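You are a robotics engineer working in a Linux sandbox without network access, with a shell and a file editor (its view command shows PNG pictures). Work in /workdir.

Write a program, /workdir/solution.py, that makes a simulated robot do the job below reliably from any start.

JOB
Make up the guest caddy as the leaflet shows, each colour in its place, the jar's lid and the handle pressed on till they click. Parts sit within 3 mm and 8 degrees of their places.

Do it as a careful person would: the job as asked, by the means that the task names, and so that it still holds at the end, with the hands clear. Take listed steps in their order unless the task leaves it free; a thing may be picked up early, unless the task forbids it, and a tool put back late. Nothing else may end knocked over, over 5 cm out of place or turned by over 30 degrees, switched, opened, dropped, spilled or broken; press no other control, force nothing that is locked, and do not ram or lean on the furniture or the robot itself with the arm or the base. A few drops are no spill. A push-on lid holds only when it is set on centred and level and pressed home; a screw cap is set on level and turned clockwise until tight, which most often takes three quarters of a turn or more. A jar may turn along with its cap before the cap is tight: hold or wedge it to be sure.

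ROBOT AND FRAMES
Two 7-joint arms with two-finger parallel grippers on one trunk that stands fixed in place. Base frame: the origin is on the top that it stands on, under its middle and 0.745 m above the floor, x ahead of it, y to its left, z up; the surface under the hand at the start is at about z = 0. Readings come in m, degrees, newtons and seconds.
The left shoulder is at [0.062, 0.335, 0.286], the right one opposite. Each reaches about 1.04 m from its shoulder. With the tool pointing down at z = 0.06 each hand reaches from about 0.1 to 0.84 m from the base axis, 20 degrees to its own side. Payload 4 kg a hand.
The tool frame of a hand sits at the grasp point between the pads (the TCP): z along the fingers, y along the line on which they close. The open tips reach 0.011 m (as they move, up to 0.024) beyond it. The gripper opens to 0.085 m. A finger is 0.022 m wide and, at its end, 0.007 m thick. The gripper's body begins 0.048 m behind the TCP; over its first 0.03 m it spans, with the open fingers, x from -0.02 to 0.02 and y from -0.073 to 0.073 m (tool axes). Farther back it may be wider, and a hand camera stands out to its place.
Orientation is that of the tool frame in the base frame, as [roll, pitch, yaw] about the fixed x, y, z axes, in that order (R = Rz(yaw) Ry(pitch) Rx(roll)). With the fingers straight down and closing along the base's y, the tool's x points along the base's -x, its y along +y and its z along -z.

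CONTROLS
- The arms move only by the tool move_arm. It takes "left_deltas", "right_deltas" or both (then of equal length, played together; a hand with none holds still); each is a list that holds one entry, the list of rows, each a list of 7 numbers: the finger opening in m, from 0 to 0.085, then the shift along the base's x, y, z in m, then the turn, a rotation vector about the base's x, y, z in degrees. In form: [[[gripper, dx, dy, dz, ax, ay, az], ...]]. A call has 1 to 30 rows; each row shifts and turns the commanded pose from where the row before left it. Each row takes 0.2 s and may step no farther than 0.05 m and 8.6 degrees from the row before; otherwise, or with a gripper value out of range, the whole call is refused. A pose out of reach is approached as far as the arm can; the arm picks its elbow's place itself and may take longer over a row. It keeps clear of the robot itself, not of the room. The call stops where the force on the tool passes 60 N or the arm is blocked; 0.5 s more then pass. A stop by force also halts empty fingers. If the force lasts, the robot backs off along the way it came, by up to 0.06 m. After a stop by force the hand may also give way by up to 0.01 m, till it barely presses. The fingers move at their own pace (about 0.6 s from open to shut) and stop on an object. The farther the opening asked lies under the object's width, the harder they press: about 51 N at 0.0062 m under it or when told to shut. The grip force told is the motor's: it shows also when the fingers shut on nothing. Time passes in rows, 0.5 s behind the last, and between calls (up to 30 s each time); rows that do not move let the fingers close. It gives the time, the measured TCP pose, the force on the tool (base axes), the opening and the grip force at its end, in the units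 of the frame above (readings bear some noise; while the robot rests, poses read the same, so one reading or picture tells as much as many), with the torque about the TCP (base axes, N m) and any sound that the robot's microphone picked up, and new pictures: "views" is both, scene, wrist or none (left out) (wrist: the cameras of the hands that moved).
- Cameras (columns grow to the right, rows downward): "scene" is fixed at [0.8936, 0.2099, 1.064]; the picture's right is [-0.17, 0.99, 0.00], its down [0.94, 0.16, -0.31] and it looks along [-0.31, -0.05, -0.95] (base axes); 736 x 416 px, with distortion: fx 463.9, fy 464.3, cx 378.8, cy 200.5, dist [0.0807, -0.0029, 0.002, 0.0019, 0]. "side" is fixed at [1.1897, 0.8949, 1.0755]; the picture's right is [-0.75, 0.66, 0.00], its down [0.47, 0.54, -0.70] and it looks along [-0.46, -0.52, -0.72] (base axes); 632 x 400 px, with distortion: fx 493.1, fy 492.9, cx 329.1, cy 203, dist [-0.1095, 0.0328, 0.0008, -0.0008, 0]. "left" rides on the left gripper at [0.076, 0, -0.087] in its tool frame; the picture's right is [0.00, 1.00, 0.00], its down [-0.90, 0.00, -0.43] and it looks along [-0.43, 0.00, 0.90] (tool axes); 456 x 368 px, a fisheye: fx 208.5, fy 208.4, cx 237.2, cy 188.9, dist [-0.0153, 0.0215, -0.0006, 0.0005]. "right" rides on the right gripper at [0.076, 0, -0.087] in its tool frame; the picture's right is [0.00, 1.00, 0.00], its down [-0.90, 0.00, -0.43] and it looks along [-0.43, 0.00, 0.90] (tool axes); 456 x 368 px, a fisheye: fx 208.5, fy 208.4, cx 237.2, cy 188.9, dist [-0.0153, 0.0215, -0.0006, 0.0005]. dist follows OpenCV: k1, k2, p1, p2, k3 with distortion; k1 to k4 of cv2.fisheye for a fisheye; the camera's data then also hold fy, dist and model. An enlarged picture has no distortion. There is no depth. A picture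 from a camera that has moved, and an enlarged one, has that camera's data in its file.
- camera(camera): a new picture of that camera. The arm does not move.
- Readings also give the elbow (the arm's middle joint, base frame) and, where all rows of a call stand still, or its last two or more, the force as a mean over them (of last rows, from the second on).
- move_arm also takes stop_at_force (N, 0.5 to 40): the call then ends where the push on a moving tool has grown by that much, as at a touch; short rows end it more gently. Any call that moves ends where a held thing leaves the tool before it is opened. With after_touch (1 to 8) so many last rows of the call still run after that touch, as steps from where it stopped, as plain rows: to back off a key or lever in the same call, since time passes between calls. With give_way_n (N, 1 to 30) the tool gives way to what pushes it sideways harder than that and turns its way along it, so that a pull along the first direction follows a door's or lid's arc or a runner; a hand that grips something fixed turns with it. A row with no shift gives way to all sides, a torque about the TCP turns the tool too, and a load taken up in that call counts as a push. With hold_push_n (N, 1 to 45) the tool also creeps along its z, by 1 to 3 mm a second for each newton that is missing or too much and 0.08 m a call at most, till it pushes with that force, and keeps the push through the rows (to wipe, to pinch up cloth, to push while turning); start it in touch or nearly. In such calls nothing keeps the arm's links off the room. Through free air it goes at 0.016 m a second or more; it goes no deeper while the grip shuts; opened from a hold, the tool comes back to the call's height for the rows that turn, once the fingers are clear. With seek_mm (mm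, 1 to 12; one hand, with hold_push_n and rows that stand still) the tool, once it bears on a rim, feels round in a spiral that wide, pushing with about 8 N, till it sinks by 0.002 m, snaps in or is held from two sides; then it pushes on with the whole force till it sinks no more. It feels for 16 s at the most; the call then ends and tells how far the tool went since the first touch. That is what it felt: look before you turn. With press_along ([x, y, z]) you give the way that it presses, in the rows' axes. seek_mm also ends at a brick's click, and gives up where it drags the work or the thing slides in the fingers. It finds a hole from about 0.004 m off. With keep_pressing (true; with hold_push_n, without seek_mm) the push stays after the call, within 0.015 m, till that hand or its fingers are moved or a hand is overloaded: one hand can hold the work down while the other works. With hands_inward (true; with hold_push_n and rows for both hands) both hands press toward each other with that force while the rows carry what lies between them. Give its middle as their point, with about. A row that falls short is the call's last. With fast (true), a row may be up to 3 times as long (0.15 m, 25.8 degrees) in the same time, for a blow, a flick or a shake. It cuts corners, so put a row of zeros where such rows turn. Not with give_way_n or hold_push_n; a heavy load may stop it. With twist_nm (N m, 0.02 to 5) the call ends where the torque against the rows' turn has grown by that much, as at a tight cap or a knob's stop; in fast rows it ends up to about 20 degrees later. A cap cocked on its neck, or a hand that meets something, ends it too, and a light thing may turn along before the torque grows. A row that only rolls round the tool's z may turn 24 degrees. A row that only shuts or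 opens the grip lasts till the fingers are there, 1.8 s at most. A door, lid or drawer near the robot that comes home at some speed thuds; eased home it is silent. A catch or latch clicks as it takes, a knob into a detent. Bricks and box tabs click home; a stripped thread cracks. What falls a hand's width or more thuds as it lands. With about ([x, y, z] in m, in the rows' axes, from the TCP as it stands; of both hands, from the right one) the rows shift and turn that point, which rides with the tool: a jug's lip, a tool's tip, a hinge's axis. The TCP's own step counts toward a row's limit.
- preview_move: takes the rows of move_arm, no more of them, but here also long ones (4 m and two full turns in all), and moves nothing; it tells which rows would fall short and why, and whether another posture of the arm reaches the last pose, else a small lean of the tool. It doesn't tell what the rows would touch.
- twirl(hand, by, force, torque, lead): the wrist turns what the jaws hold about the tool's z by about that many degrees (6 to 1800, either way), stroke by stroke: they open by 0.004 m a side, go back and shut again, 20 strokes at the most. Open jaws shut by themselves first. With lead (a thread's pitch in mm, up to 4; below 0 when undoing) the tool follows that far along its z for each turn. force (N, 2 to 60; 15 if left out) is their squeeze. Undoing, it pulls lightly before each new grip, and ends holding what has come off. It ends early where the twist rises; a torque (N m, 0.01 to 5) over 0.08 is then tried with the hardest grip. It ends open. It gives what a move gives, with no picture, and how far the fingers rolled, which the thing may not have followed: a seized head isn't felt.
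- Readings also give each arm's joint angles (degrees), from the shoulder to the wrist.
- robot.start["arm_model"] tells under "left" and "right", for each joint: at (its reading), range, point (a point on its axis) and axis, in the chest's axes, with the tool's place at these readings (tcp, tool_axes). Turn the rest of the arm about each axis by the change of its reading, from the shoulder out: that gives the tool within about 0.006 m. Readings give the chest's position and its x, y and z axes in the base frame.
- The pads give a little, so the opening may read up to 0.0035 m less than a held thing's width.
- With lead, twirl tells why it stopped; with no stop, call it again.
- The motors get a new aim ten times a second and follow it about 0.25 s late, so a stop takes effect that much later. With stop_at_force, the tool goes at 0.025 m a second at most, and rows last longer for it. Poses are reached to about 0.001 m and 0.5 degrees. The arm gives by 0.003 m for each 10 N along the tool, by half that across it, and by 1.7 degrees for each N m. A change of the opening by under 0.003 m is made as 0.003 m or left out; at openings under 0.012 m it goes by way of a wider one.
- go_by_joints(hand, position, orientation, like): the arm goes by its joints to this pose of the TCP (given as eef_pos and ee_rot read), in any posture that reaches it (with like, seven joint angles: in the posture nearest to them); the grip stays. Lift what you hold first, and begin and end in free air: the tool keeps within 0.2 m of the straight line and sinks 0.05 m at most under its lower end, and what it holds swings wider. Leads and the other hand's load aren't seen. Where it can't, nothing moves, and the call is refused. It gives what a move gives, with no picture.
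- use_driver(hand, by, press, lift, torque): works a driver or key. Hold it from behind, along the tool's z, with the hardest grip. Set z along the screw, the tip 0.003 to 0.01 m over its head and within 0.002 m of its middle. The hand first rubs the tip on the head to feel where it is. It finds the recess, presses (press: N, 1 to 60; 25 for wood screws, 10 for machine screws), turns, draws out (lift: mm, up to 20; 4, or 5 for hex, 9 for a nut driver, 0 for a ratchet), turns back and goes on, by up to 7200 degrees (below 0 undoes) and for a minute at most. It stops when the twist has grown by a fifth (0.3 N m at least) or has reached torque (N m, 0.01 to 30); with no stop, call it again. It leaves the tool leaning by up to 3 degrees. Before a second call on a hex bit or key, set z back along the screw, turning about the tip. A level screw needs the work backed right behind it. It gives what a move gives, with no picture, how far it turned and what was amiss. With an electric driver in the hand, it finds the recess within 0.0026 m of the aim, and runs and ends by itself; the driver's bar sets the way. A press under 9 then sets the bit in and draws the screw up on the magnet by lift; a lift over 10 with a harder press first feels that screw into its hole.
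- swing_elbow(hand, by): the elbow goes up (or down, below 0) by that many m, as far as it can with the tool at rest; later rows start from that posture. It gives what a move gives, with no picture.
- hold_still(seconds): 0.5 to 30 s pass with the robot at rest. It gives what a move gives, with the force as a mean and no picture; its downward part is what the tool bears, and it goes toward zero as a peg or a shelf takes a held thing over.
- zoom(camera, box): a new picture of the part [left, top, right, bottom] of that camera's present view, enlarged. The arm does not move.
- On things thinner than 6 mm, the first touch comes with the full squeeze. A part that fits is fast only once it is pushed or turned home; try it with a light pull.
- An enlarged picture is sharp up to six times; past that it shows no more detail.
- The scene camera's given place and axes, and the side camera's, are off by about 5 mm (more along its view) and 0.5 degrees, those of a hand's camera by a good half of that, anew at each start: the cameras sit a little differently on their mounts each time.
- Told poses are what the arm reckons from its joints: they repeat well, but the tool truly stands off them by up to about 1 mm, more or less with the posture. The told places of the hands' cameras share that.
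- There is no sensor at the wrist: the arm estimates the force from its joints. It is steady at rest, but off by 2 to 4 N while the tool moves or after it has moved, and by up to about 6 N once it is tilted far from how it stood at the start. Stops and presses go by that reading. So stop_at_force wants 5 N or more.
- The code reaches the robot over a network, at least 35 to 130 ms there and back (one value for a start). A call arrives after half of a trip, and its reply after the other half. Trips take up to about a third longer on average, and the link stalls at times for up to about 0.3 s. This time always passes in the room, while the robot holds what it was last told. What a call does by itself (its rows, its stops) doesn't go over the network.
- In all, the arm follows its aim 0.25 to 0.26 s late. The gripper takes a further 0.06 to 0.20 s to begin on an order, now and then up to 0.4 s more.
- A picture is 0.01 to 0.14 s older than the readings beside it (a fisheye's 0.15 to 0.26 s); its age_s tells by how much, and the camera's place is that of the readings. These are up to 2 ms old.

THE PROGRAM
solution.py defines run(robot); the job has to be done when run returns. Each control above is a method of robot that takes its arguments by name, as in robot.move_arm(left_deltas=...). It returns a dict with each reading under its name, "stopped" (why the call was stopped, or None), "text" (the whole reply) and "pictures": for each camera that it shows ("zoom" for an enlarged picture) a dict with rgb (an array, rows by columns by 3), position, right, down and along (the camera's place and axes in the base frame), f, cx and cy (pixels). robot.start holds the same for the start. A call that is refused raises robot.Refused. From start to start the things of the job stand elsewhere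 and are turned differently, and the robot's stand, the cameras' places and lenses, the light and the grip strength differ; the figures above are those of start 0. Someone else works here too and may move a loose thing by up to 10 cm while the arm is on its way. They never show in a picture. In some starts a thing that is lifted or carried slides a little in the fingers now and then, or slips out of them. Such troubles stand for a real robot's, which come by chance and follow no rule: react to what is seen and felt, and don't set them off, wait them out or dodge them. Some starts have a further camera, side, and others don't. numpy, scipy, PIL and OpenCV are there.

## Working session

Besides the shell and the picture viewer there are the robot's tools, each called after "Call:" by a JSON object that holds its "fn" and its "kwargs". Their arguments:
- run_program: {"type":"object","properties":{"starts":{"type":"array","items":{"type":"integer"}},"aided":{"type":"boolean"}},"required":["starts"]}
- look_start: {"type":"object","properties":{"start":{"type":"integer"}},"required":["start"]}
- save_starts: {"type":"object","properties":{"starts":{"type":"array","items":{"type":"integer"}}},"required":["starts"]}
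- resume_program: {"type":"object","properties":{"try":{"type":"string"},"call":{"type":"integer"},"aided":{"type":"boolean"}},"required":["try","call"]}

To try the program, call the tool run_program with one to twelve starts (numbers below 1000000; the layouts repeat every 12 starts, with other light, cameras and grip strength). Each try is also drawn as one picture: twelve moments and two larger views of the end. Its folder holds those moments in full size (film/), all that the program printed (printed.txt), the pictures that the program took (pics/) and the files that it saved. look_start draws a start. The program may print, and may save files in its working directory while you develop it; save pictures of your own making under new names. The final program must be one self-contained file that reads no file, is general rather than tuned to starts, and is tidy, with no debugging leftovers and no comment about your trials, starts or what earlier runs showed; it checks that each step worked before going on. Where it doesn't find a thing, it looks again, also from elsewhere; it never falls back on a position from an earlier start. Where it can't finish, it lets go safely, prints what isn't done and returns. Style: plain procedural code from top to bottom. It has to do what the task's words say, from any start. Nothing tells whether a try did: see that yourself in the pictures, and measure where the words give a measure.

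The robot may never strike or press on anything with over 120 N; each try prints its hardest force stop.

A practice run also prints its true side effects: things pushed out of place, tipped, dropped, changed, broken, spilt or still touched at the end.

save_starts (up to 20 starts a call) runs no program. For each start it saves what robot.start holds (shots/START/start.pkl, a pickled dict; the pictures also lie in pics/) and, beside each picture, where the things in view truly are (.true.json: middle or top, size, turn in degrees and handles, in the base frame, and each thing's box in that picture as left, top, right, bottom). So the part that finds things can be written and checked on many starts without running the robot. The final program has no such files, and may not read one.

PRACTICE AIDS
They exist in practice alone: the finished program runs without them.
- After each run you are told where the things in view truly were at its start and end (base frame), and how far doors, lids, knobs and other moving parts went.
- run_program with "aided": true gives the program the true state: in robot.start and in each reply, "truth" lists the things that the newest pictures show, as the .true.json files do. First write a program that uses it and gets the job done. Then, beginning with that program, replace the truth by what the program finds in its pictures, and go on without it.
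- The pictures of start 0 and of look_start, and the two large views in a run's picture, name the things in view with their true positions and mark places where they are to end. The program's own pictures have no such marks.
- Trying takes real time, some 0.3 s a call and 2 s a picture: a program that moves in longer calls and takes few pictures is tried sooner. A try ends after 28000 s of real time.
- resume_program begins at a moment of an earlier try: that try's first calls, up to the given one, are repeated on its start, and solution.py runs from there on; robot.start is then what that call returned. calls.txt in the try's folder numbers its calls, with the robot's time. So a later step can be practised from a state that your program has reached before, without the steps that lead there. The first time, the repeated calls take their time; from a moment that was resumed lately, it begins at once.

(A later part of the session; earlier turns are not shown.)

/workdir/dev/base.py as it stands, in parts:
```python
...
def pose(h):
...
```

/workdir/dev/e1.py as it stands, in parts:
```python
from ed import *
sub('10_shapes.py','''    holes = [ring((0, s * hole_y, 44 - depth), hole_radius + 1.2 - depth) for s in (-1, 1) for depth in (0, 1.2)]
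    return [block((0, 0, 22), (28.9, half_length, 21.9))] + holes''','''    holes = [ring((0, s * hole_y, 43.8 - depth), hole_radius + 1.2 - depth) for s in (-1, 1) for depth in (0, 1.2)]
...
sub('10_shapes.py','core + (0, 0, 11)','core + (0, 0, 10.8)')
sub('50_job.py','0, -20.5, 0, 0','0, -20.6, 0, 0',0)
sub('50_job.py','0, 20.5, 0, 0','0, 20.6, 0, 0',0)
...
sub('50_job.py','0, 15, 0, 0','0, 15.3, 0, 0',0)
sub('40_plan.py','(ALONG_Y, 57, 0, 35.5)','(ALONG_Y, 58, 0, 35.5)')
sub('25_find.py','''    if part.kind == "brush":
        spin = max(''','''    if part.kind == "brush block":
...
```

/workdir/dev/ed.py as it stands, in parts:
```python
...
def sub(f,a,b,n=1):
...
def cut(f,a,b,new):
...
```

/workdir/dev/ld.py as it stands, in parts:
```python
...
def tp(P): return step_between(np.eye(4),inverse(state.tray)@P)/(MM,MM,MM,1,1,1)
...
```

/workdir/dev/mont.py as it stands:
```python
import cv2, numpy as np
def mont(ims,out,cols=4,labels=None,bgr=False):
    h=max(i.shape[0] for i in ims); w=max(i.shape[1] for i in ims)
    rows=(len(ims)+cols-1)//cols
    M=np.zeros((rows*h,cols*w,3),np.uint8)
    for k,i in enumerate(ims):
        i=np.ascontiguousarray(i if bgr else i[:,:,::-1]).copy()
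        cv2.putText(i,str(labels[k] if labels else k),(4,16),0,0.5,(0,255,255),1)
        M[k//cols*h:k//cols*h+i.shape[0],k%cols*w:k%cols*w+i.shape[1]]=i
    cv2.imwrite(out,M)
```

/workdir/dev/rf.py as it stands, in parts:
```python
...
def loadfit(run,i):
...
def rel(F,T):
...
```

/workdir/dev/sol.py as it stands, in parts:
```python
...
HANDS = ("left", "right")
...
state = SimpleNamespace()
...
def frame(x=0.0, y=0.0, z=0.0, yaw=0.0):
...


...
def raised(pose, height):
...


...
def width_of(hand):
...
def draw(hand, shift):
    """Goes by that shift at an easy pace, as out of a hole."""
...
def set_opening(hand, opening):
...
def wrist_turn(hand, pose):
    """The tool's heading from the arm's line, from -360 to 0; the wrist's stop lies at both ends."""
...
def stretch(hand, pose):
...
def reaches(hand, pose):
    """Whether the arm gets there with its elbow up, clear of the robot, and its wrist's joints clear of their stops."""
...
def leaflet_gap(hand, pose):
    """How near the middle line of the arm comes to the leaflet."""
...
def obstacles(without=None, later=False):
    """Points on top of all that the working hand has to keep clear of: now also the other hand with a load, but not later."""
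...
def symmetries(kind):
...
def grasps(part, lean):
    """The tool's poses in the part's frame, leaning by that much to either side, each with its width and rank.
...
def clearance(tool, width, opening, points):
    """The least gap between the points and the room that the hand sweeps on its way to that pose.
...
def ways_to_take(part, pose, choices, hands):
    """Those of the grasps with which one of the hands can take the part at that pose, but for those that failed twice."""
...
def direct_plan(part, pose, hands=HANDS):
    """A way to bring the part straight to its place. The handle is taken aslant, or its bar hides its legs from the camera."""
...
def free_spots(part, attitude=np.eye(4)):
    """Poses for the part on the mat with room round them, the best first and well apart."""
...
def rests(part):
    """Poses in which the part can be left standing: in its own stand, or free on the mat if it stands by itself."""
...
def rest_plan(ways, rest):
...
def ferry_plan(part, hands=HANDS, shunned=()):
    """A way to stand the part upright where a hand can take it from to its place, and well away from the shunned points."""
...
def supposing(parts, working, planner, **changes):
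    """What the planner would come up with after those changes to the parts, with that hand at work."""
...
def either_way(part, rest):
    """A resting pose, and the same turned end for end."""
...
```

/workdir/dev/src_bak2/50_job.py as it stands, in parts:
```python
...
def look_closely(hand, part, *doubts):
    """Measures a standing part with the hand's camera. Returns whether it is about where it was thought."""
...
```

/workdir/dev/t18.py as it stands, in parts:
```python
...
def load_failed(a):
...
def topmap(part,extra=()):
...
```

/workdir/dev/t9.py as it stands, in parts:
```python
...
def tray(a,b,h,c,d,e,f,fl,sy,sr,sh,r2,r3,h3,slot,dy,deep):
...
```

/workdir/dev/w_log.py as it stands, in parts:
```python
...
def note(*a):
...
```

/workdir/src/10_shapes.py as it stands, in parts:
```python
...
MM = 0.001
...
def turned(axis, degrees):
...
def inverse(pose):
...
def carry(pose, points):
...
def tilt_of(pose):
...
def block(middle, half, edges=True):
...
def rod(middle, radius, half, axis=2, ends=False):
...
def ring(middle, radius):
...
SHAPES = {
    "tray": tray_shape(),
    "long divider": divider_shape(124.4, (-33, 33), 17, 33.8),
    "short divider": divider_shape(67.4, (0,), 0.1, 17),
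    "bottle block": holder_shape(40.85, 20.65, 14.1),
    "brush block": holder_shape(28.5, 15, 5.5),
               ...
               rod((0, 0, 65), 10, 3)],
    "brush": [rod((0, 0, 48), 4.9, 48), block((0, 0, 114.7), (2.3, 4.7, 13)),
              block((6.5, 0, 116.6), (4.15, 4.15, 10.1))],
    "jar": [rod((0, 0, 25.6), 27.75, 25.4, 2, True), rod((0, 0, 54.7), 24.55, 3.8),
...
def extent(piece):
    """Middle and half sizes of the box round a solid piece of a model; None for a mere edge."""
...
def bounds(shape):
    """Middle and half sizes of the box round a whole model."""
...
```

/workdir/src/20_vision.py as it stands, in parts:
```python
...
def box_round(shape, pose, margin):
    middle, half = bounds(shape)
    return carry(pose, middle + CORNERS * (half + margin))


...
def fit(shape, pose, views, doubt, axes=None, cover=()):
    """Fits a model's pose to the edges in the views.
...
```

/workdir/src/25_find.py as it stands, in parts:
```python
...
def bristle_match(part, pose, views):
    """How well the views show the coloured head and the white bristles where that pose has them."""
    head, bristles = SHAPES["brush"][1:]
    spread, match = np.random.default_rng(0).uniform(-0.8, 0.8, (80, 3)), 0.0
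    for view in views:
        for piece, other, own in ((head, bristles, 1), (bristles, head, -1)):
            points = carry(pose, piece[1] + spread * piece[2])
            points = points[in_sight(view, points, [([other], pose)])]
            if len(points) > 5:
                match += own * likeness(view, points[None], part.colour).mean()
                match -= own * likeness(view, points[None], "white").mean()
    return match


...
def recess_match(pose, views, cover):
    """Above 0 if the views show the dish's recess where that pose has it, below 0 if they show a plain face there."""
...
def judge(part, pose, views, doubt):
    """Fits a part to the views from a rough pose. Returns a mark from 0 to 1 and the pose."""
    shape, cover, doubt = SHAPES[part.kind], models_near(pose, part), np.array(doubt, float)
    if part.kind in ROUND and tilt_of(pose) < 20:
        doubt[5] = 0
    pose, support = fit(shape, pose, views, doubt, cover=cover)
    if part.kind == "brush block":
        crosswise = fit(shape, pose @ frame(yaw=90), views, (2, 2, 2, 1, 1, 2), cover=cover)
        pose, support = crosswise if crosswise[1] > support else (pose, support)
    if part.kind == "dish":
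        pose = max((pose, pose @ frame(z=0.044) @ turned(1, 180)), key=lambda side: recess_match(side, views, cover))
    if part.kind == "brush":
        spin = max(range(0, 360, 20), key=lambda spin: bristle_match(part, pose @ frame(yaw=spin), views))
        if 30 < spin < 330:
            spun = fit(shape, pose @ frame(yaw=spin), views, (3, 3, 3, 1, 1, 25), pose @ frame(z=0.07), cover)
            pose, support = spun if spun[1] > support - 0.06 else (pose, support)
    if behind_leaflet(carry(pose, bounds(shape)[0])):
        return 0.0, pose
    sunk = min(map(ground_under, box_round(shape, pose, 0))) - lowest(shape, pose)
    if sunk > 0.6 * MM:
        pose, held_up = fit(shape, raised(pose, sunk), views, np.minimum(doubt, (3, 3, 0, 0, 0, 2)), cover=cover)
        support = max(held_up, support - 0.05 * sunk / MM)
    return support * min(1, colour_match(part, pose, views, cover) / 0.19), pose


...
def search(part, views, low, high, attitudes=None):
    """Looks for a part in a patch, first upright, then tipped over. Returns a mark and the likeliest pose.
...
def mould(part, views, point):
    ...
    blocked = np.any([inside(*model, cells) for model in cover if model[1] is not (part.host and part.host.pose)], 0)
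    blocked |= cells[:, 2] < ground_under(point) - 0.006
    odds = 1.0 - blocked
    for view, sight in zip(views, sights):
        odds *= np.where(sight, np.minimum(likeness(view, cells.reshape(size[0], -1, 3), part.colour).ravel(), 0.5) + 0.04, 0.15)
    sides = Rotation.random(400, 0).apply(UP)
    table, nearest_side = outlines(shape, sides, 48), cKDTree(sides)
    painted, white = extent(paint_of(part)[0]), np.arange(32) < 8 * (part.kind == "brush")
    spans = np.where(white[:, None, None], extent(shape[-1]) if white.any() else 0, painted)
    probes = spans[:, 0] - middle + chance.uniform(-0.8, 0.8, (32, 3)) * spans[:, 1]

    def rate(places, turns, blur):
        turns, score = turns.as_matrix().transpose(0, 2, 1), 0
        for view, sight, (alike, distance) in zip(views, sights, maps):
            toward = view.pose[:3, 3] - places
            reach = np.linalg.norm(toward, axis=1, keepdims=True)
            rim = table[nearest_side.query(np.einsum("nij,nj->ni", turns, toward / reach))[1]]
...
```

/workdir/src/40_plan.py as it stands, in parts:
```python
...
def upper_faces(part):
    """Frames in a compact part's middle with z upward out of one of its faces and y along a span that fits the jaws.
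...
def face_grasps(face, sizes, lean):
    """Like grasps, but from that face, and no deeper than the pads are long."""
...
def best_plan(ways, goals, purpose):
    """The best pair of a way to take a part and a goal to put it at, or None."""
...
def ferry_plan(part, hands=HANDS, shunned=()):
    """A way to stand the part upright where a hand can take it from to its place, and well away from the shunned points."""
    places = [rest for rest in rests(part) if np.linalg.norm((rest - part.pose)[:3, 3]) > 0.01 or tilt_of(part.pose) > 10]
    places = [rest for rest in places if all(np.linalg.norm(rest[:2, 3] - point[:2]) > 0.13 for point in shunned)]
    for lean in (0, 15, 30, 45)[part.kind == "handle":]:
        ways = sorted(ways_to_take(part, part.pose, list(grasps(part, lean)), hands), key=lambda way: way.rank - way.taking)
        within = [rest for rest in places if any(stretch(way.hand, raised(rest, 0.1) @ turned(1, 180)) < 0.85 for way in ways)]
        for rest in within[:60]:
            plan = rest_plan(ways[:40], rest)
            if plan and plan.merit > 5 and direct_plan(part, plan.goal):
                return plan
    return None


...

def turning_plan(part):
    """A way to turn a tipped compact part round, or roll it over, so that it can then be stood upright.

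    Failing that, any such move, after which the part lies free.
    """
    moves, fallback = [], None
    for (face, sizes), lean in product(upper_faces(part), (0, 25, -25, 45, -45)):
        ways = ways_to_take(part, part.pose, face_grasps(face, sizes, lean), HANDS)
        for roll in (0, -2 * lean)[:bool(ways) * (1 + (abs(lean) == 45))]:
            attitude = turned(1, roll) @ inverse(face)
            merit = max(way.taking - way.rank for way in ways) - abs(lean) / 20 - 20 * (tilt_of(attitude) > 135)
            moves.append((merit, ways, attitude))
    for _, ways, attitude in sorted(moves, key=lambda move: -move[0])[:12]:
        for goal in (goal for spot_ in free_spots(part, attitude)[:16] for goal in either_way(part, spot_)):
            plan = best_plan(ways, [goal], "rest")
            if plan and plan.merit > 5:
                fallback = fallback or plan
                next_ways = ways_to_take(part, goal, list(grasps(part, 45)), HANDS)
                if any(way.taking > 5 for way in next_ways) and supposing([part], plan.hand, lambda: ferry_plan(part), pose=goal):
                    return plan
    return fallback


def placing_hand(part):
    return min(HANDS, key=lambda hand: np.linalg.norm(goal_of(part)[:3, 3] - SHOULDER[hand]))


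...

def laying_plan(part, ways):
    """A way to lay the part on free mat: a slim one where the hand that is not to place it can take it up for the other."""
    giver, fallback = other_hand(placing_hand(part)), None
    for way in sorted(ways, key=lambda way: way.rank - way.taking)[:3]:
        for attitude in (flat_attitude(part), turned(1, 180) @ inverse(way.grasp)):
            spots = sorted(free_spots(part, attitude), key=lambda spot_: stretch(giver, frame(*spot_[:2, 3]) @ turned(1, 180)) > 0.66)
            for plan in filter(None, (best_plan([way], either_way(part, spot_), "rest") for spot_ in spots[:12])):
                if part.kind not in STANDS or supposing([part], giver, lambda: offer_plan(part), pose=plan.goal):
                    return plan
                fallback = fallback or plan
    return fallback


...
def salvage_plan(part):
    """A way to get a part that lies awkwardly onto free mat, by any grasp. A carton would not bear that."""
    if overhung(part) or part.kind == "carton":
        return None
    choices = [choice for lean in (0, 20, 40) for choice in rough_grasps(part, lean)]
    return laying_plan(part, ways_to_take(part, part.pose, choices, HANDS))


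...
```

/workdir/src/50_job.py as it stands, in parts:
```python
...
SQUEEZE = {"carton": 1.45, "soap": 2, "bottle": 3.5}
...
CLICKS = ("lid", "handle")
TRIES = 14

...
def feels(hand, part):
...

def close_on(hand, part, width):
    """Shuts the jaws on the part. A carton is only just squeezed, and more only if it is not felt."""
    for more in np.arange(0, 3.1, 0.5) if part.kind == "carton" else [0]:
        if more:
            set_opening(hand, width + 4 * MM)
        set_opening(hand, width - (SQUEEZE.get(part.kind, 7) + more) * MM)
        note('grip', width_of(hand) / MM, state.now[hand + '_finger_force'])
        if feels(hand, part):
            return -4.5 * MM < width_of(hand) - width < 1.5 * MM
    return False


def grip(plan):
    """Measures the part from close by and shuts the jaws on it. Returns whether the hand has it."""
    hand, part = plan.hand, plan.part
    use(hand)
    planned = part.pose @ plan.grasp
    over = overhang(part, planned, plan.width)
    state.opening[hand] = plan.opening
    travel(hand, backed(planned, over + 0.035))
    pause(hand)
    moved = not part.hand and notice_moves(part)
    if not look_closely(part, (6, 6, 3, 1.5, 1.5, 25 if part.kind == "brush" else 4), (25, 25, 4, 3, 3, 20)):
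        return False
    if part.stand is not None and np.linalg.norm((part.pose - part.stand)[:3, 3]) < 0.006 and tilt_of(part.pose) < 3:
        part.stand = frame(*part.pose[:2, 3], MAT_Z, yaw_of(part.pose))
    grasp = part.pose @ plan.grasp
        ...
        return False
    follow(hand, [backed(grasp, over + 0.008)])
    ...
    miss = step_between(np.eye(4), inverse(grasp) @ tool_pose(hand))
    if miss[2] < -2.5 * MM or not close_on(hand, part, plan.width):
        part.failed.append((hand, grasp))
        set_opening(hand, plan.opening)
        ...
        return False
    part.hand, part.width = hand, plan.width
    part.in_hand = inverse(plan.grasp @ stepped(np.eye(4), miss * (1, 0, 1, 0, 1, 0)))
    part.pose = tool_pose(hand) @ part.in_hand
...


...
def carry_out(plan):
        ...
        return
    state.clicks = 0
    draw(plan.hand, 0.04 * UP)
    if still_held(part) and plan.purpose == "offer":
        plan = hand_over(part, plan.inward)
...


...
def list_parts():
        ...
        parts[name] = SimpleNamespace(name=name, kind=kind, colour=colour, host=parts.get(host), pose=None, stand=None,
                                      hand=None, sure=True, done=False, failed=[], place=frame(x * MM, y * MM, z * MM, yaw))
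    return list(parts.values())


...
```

View /workdir/dev/a.png

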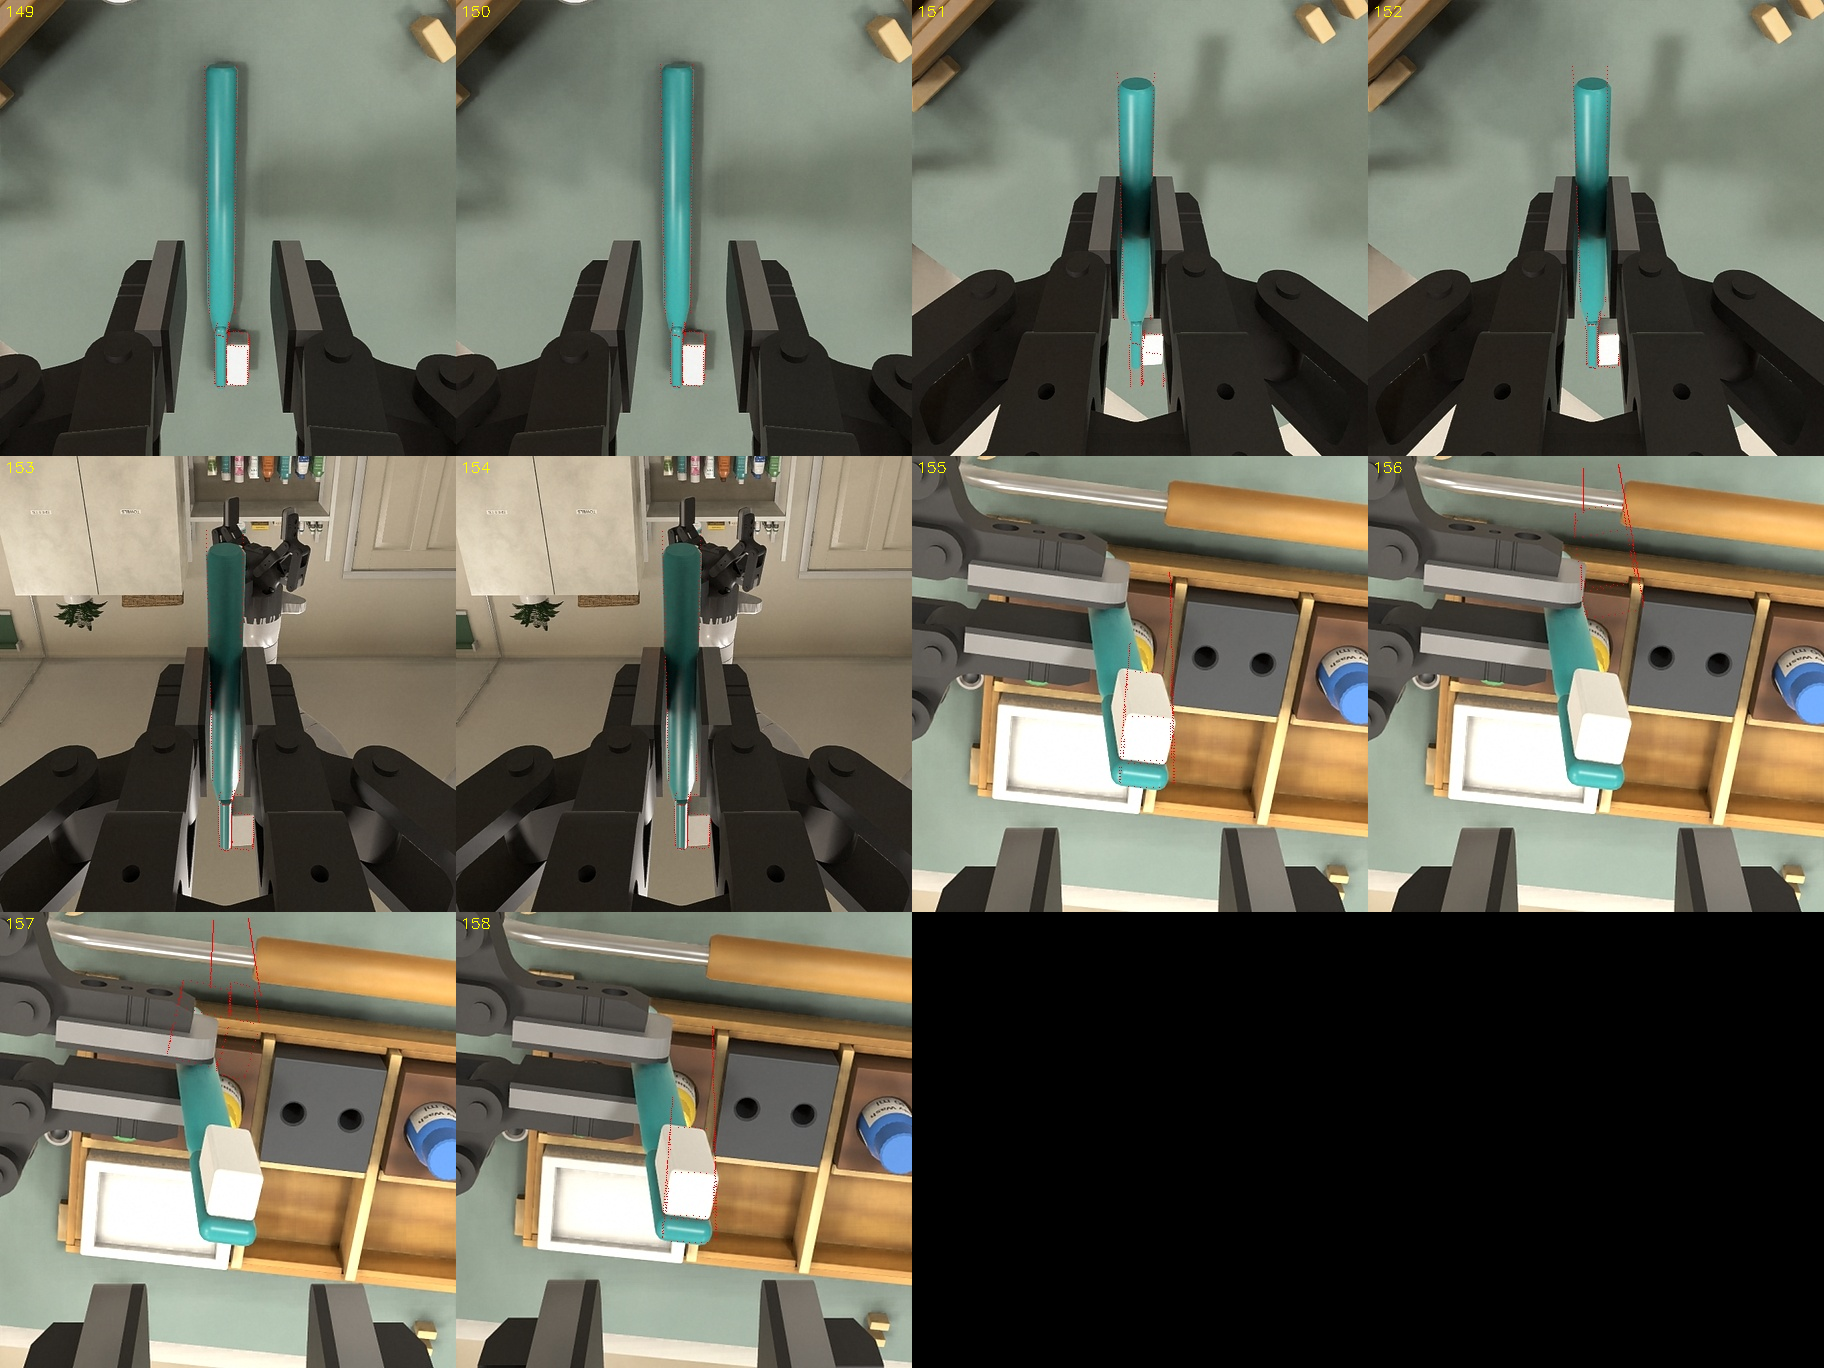

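```bash
cd /workdir/dev; python3 - <<'E'
from t18 import *
part=load_failed('035_start1027:4'); pts=obstacles(part)
from collections import Counter
def why(hand,T,w,o):
    return 'tilt' if T[2,2]>-.6 else 'wound' if abs(wrist_turn(hand,T)+180)>160 else 'reach' if not(reaches(hand,T) and reaches(hand,raised(T,.06))) else 'leaflet' if leaflet_gap(hand,T)<.056 else 'clear' if clearance(T,w,o,pts)<.0003 else 'ok'
att=np.eye(4); att[:3,:3]=part.pose[:3,:3]
sp=free_spots(part,att); print(len(sp))
for s in sp[:24]:
    for goal in either_way(part,s):
        C=Counter(why(h,goal@g,w,.085) for h in HANDS for g,w,r in grasps(part,45) if (goal@g)[2,2]<-.6)
        ok=C['ok'] and supposing([part],'left',lambda:ferry_plan(part),pose=goal)
        if C['ok']: print(tp(goal@frame(z=.022))[:2].round(),goal[:3,2].round(1),dict(C),ok and ok.merit, max(w.taking for w in ways_to_take(part,goal,list(grasps(part,45)),HANDS)))
mont([topmap(part)],'a.png',1)
E
sed 's/  */ /g' ../runs/035_start1026/log.txt | awk '/STEP left short/{c++} c>=1' | grep -E "plan|grip |find_again|!|put|LOST|DROP" | cut -c1-150 | sed -n '5,62p'
```

```text
11
[-110. -220.] [1. 0. 0.] {'leaflet': 2, 'reach': 4, 'ok': 1, 'clear': 5} None 3.657667376073613
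[ 110. -200.] [-1. -0.  0.] {'ok': 6, 'clear': 6} None 8.408489849717236
[110.   0.] [-1. -0.  0.] {'reach': 3, 'wound': 3, 'ok': 3, 'clear': 3} None 7.8188851481264425
[301] DROP left short divider
[301] LOST left short divider [ 59.57 -254.83 41.03 0.23 0.1 0.13]
[324] find_again left short divider 0.9819 [ 59.96 -254.29 11.52 -0.12 54.47 0.48]
[324] plan left short divider rest right 0.0123 0.0253 7.2123
[334] fit 36 grip short divider 1.0 [ 0.04 -0.53 -0.88 -0.02 -0.15 -0.04]
[342] ! move_arm ['stopped in row 1 (right hand): the held thing left the tool']
[342] grip 6.0 0.1
[365] find_again left short divider 0.9007 [ 91.64 -254.48 2.68 0.12 -56.59 0.31]
[365] plan left short divider rest left 0.0097 0.0227 4.3401
[377] fit 39 grip short divider 0.94 [-1.2 -0.29 -0.73 0.02 0.01 -0.25]
[377] fit 40 grip short divider 0.94 [ 0.04 0.03 -0. 0. -0. -0.04]
[383] grip 2.0 0.1
[407] find_again left short divider 0.9286 [ 96.96 -255.23 3.13 95.11 -0.37 -152.72]
[407] plan left short divider rest left 0.0051 0.0181 2.0057
[421] fit 43 grip short divider 0.92 [-1.77 -0.3 -1.16 0.06 0.34 -0.27]
[421] fit 44 grip short divider 0.89 [-0.01 0.12 -0. 0. -0. -0.03]
[421] plan left short divider rest left 0.0051 0.0181 2.6326
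[428] fit 46 grip short divider 0.94 [ 0.13 -0.17 -0.97 0.03 0.23 0.04]
[428] fit 47 grip short divider 0.93 [-0.02 0.13 -0. 0. -0. -0.02]
[431] grip 0.0 27.8
[455] find_again left short divider 0.9418 [ 68.61 -255.16 16.57 0.53 114.41 -0.59]
[455] plan left short divider rest left 0.0182 0.0242 4.8233
[466] fit 49 grip short divider 0.99 [-2.35 -0.99 0.33 0.46 0.17 -0.35]
[472] ! move_arm ['stopped in row 2 (left hand): the held thing left the tool']
[472] grip 10.8 0.1
[495] find_again left short divider 0.9644 [ 71.66 -265.67 15.79 2.06 111.94 -1.26]
[495] plan soap rest right 0.062 0.075 10.6851
[506] fit 51 grip soap 1.0 [ 4.36 -0.1 1.22 -0.02 0.07 -1.83]
[509] grip 62.0 20.5
[516] ! move_arm ['stopped in row 8 (right hand): touch']
[516] put soap short 0.7646 slide 0.0 off [ 0.03 0.27 0.76 0.04 -0.11 0.08] [0.7, 1.4, 1.2]
[520] plan left short divider rest left 0.0183 0.0313 5.3296
[532] fit 54 grip short divider 0.99 [-2.55 -0.56 0.16 0.25 0.01 -0.08]
[535] grip 10.8 0.4
[559] find_again left short divider 0.979 [ 72.29 -270.3 14.62 1.79 110.9 -1.31]
[559] plan left short divider rest right 0.0184 0.0314 2.962
[566] fit 56 grip short divider 0.99 [ 0.43 -0.79 0.41 0.3 0.03 -0.02]
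[569] grip 11.6 0.0
[590] find_again left short divider 0.9718 [ 71.79 -277.73 4.19 -128.47 -0.26 -125.58]
[590] plan left short divider offer left 0.034 0.047 9.3311
[601] fit 59 grip short divider 0.98 [-1.99 -0.64 -0.58 0.43 -0.13 -0.35]
[601] fit 60 grip short divider 0.88 [ 0.02 0.49 -0. -0. 0. 0.03]
[605] grip 27.2 0.7
[629] find_again left short divider 0.9928 [ 73.46 -276.91 4.88 129.09 -2.26 123.73]
[629] plan left short divider offer left 0.034 0.047 8.1247
[640] fit 62 grip short divider 0.98 [-2.04 -0.66 -0.89 0.39 -0.2 -0.43]
[640] fit 63 grip short divider 0.86 [ 0.08 0.33 -0. -0. 0. 0.06]
[648] ! move_arm ['stopped in row 2 (left hand): the held thing left the tool']
[648] grip 25.6 0.3
[670] find_again left short divider 0.9837 [ 71.86 -277.37 4.67 -129.68 -0.52 -124.38]
[670] plan left short divider offer right 0.034 0.047 6.4458
[678] fit 65 grip short divider 0.96 [-0.13 0.05 -0.94 -0.01 -0.06 0.02]
[678] fit 66 grip short divider 0.92 [ 0.05 -0.02 0. -0. 0. 0.01]
[678] plan left short divider offer right 0.034 0.047 6.4563
[685] fit 67 grip short divider 0.96 [ 0.07 -0.06 -0.81 -0.03 -0.05 -0.03]
[685] fit 68 grip short divider 0.9 [ 0.05 -0.01 0. -0. 0. 0.01]
[693] grip 34.0 26.9
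[703] plan over ('rest', np.float64(14.43360742387832), array([0. , 0.02, 0.04]))
```

```bash
cd /workdir/dev; python3 - <<'E'
from t18 import *
part=load_failed('035_start1027:4'); pts=obstacles(part)
from collections import Counter
def why(hand,T,w,o):
    return 'tilt' if T[2,2]>-.6 else 'wound' if abs(wrist_turn(hand,T)+180)>160 else 'reach' if not(reaches(hand,T) and reaches(hand,raised(T,.06))) else 'leaflet' if leaflet_gap(hand,T)<.056 else 'clear' if clearance(T,w,o,pts)<.0003 else 'ok'
att=np.eye(4); att[:3,:3]=part.pose[:3,:3]
for s in free_spots(part,att):
    for goal in either_way(part,s):
        W=ways_to_take(part,goal,list(grasps(part,45)),HANDS)
        if W and max(w.taking for w in W)>8: G=goal; ways=W
part.pose=G; print([(w.hand,w.width,round(w.taking,1),w.rank) for w in ways])
for r in rests(part):
    p=rest_plan(ways,r); print(tp(r)[[0,1,5]].round(),p and round(p.merit,1),p and bool(direct_plan(part,p.goal)),dict(Counter(why(w.hand,r@t@w.grasp,w.width,.085) for w in ways for t in symmetries(part.kind))))
print('direct',direct_plan(part,state.tray@frame(-.108,.205)) is not None)
E
```

```text
[('left', 0.082, np.float64(8.4), 1.0), ('left', 0.082, np.float64(8.4), 3.0), ('left', 0.082, np.float64(8.4), 5.0), ('right', 0.082, np.float64(8.4), 1.0), ('right', 0.082, np.float64(8.4), 3.0), ('right', 0.082, np.float64(8.4), 5.0)]
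[ 110. -200.    0.] None None {'clear': 6, 'reach': 6}
direct False
```

View /workdir/dev/a.png

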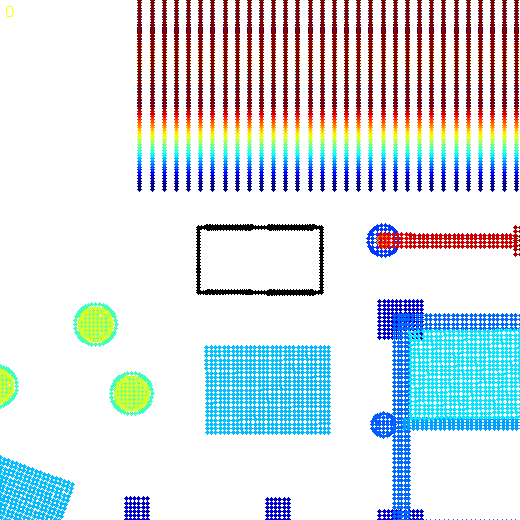

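```bash
cd /workdir/dev; python3 - <<'E'
from ed import *
cut('40_plan.py','def turning_plan(','def placing_hand(','''def turning_moves(part):
    """The ways to take a tipped compact part by an upper face, each with the attitude in which to leave it.

    A part need only be rolled well past its balance and drops the rest of the way, so a pose comes
    with each: that in which it is let go, in the frame in which it will rest. The better moves come first.
    """
    moves = []
    for (face, sizes), lean in product(upper_faces(part), (0, 25, -25, 45, -45)):
        ways = ways_to_take(part, part.pose, face_grasps(face, sizes, lean), HANDS)
        for roll in (0, 52, -52, 70, -70, 90, -90):
            side = np.sign(roll)
            if ways and abs(lean + roll) < 53 and not 0 < abs(roll) < np.degrees(np.arctan2(sizes[0], sizes[2])) + 14:
                attitude, edge = turned(1, 90 * side) @ inverse(face), face @ frame(side * sizes[0], 0, -sizes[2])
                upright = abs(attitude[2, 2]) if "block" in part.kind else attitude[2, 2]
                merit = max(way.taking - way.rank for way in ways) - (abs(lean) + abs(lean + roll)) / 40 + 20 * upright
                moves.append((merit, ways, upright > 0.9, attitude, edge @ turned(1, roll - 90 * side) @ inverse(edge)))
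    return [move[1:] for move in sorted(moves, key=lambda move: -move[0])]


def turning_plan(part):
    """A way to roll a tipped compact part upright, or to move it so that it can then be stood upright.

    Failing that, any such move to a pose that it has not had yet.
    """
    fallback = None
    for ways, upright, attitude, release in turning_moves(part)[:24]:
        places = [rest for spot_ in free_spots(part, attitude)[:16] for rest in either_way(part, spot_)]
        places = [rest for rest in places if all(np.abs(rest - pose).max() > 0.03 for pose in part.visited)]
        for group in [places] if upright else [[rest] for rest in places]:
            plan = best_plan(ways, [rest @ release for rest in group], "rest")
            if plan and plan.merit > 5:
                fallback = fallback or plan
                if upright or supposing([part], plan.hand, lambda: ferry_plan(part), pose=group[0]):
                    return plan
    return fallback


''')
sub('40_plan.py','''    places = [rest for rest in rests(part) if np.linalg.norm((rest - part.pose)[:3, 3]) > 0.01 or tilt_of(part.pose) > 10]
    places = [rest for rest in places if all(np.linalg.norm(rest[:2, 3] - point[:2]) > 0.13 for point in shunned)]
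    for lean in (0, 15, 30, 45)[part.kind == "handle":]:
        ways = sorted(ways_to_take(part, part.pose, list(grasps(part, lean)), HANDS)''' .replace('HANDS','hands')+''', key=lambda way: way.rank - way.taking)
        within = [rest for rest in places if any(stretch(way.hand, raised(rest, 0.1) @ turned(1, 180)) < 0.85 for way in ways)]
        for rest in within[:60]:
''','''    for lean in (0, 15, 30, 45)[part.kind == "handle":]:
        ways = sorted(ways_to_take(part, part.pose, list(grasps(part, lean)), hands), key=lambda way: way.rank - way.taking)
        places = [rest for rest in (rests(part) if ways else [])
                  if (np.linalg.norm((rest - part.pose)[:3, 3]) > 0.01 or tilt_of(part.pose) > 10)
                  and all(np.linalg.norm(rest[:2, 3] - point[:2]) > 0.13 for point in shunned)
                  and any(stretch(way.hand, raised(rest, 0.1) @ turned(1, 180)) < 0.85 for way in ways)]
        for rest in places[:60]:
''')
sub('50_job.py','''hand=None, sure=True, done=False, failed=[], place=''','''hand=None, sure=True, done=False, failed=[], visited=[],
                                      place=''')
sub('50_job.py','''    state.clicks = 0
    draw(plan.hand''','''    state.clicks = 0
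    part.visited.append(part.pose)
    draw(plan.hand''')
sub('50_job.py','TRIES = 14','TRIES = 24')
cut('50_job.py','def close_on(','def grip(','''def close_on(hand, part, width):
    """Shuts the jaws on the part, and farther if it is not felt. A carton is only just squeezed. Returns whether it is felt."""
    for more in np.arange(0, 3.1, 0.5) if part.kind == "carton" else np.arange(0, width / MM, 6):
        if more and part.kind == "carton":
            set_opening(hand, width + 4 * MM)
        set_opening(hand, width - (SQUEEZE.get(part.kind, 7) + more) * MM)
        note('grip', width_of(hand) / MM, state.now[hand + '_finger_force'])
        if feels(hand, part):
            return True
    return False


''')
sub('50_job.py','''    if miss[2] < -2.5 * MM or not close_on(hand, part, plan.width):
''','''    felt = miss[2] > -2.5 * MM and close_on(hand, part, plan.width)
    if not felt or plan.purpose != "salvage" and not -4.5 * MM < width_of(hand) - plan.width < 1.5 * MM:
''')
sub('50_job.py','''    part.hand, part.width = hand, plan.width
''','''    part.hand, part.width = hand, width_of(hand) if plan.purpose == "salvage" else plan.width
''')
sub('40_plan.py','''def laying_plan(part, ways):''','''def laying_plan(part, ways, purpose="rest"):''')
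sub('40_plan.py','''either_way(part, spot_), "rest") for spot_ in spots[:12])''','''either_way(part, spot_), purpose) for spot_ in spots[:12])''')
sub('40_plan.py','''ways_to_take(part, part.pose, choices, HANDS))
''','''ways_to_take(part, part.pose, choices, HANDS), "salvage")
''')
# ground snap, symmetric blocks
sub('25_find.py','''    if sunk > 0.6 * MM:
        pose, held_up = fit(shape, raised(pose, sunk), views, np.minimum(doubt, (3, 3, 0, 0, 0, 2)), cover=cover)
        support = max(held_up, support - 0.05 * sunk / MM)
''','''    if sunk > 0.6 * MM or -2.5 * MM < sunk < -0.4 * MM and tilt_of(pose) > 80:
        pose, held_up = fit(shape, raised(pose, sunk), views, np.minimum(doubt, (3, 3, 0, 0, 0, 2)), cover=cover)
        support = max(held_up, support - 0.05 * abs(sunk) / MM)
''')
sub('25_find.py','''    if part.kind == "dish":
        pose = max((pose, pose @ frame(z=0.044) @ turned(1, 180)), key=lambda side: recess_match(side, views, cover))
''','''    flipped = pose @ frame(z=0.044) @ turned(1, 180)
    if "block" in part.kind and pose[2, 2] < -0.3:
        pose = flipped
    if part.kind == "dish":
        pose = max((pose, flipped), key=lambda side: recess_match(side, views, cover))
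''')
# brush tail, taker's doubts
sub('10_shapes.py','''    "brush": [rod((0, 0, 48), 4.9, 48), block((0, 0, 114.7), (2.3, 4.7, 13)),
              block((6.5, 0, 116.6), (4.15, 4.15, 10.1))],''','''    "brush": [rod((0, 0, 48), 4.9, 48), block((0, 0, 114.7), (2.3, 4.7, 13)),
              block((6.5, 0, 116.6), (4.15, 4.15, 10.1)), ring((0, 0, 0.4), 4.7)],''')
sub('25_find.py','head, bristles = SHAPES["brush"][1:]','head, bristles = SHAPES["brush"][1:3]')
sub('25_find.py','extent(shape[-1]) if white.any() else 0','extent(shape[2]) if white.any() else 0')
sub('50_job.py','''    if not look_closely(part, (6, 6, 3, 1.5, 1.5, 25 if part.kind == "brush" else 4), (25, 25, 4, 3, 3, 20)):
''','''    wide = (8, 8, 5, 12, 12, 20) if part.hand else (25, 25, 4, 3, 3, 20)
    if not look_closely(part, (6, 6, 3, 1.5, 1.5, 25 if part.kind == "brush" else 4), wide):
''')
sub('20_vision.py','''    middle, half = bounds(shape)
    axes = frame''','''    middle, half = bounds(shape)
    axes = frame''')
E
cd ..; dev/mk.sh; cd dev; cat > t25.py <<'E'
from rf import *
import re
for run,ids in (('035_start1030',(151,153,155,158,161,164)),):
    for i in ids:
        F=loadfit(run,i); sh=SHAPES['brush']
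        for d in ([F.doubt,(3,2,20,1.8,6,1.5),(5,2,20,1.8,14,1.5)] if F.axes is not None else [F.doubt,(8,8,5,12,12,20)]):
            T,s=fit(sh,F.pose,[F.view],d,F.axes,F.cover); print(i,np.array(d),round(s,2),rel(F,T))
old=[];new=[]
for d in sorted(glob.glob('/workdir/runs/028_*')):
    for l in open(d+'/log.txt'):
        m=re.search(r'fit (\d+) (grip|measure_in_hand|look_after) brush ([\d.]+)',l)
        if m:
            F=loadfit(d.split('/')[-1],int(m[1])); T,s=fit(SHAPES['brush'],F.pose,[F.view],F.doubt,F.axes,F.cover)
            new.append((m[2],s-float(m[3]),np.abs(carry(T,[(0,0,0),(0,0,.12)])-carry(F.T,[(0,0,0),(0,0,.12)])).max(1)/MM))
for w in ('grip','measure_in_hand','look_after'): print(w,np.mean([n[1] for n in new if n[0]==w]),np.max([n[2] for n in new if n[0]==w],0),np.mean([n[2] for n in new if n[0]==w],0))
E
python3 t25.py; timeout 400 python3 t23.py 035_start1027:4 029_start1014:3 029_start1014:5 029_start1014:6 029_start1014:9 029_start1015:13
```

```text
151 [3.  2.  3.  1.8 3.  1.5] 0.54 [-0.59  0.42 -0.71  0.03  0.67 -0.33]
151 [ 3.   2.  20.   1.8  6.   1.5] 0.79 [-0.08  0.29 -1.01  0.11  4.92 -0.43]
151 [ 5.   2.  20.   1.8 14.   1.5] 0.82 [ 0.69  0.35 -4.13  0.05  6.24 -0.41]
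153 [3.  2.  3.  1.8 3.  1.5] 0.81 [ 0.95  0.03  0.16 -0.01 -0.1   0.12]
153 [ 3.   2.  20.   1.8  6.   1.5] 0.82 [-0.1   0.09 -3.7   0.05  1.44  0.17]
153 [ 5.   2.  20.   1.8 14.   1.5] 0.81 [ 0.    0.11 -4.34  0.05  1.74  0.18]
155 [ 6.   6.   3.   1.5  1.5 25. ] 0.55 [ 0.81  3.9   0.4   1.2   0.33 -0.49]
155 [ 8  8  5 12 12 20] 0.57 [-1.05  9.27  0.67  4.07  1.5  -6.03]
158 [ 6.   6.   3.   1.5  1.5 25. ] 0.53 [ 1.23  4.09  0.29  1.25  0.2  -0.71]
158 [ 8  8  5 12 12 20] 0.61 [-2.03  8.78  0.72  3.88  1.77 -1.56]
161 [ 6.   6.   3.   1.5  1.5 25. ] 0.54 [1.03 3.98 0.34 1.18 0.26 0.31]
161 [ 8  8  5 12 12 20] 0.61 [-1.64  8.76  0.84  3.86  1.53 -1.5 ]
164 [ 6.   6.   3.   1.5  1.5 25. ] 0.43 [0.85 0.43 0.78 0.13 0.14 0.52]
164 [ 8  8  5 12 12 20] 0.83 [  0.86 -12.1    0.97  -5.59  -0.21  -9.2 ]
grip -0.029861634064788235 [0.16 0.07] [0.07 0.02]
measure_in_hand 0.011081368623727772 [2.39 0.82] [1.03 0.17]
look_after 0.0009506014598799073 [0. 0.] [0. 0.]
035_start1027:4 right bottle block tilt 90 | own 1s -> right bottle block rest left w82 m13.3 g[-11.   0.  17.] to [ 143. -200.]
029_start1014:3 left bottle block tilt 46 | own 0s | clear 5s -> handle place left w18 m15.7 g[ -2.   0. 133.] to [-0. -0.] | salv 0s
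029_start1014:5 toothbrush block tilt 0 | own 0s -> toothbrush block rest left w58 m5.5 g[ 5. -0. 54.] to [-30. 220.]
029_start1014:6 soap dish tilt 0 | own 0s -> soap dish place left w58 m14.3 g[-0. -0. 42.] to [ 34. -78.]
029_start1014:9 blue bottle tilt 0 | own 1s -> blue bottle place left w27 m15.1 g[ 0. -0. 61.] to [-33.  58.]
029_start1015:13 jar tilt 92 | own 0s | clear 0s | salv 2s | clear2 3s
```

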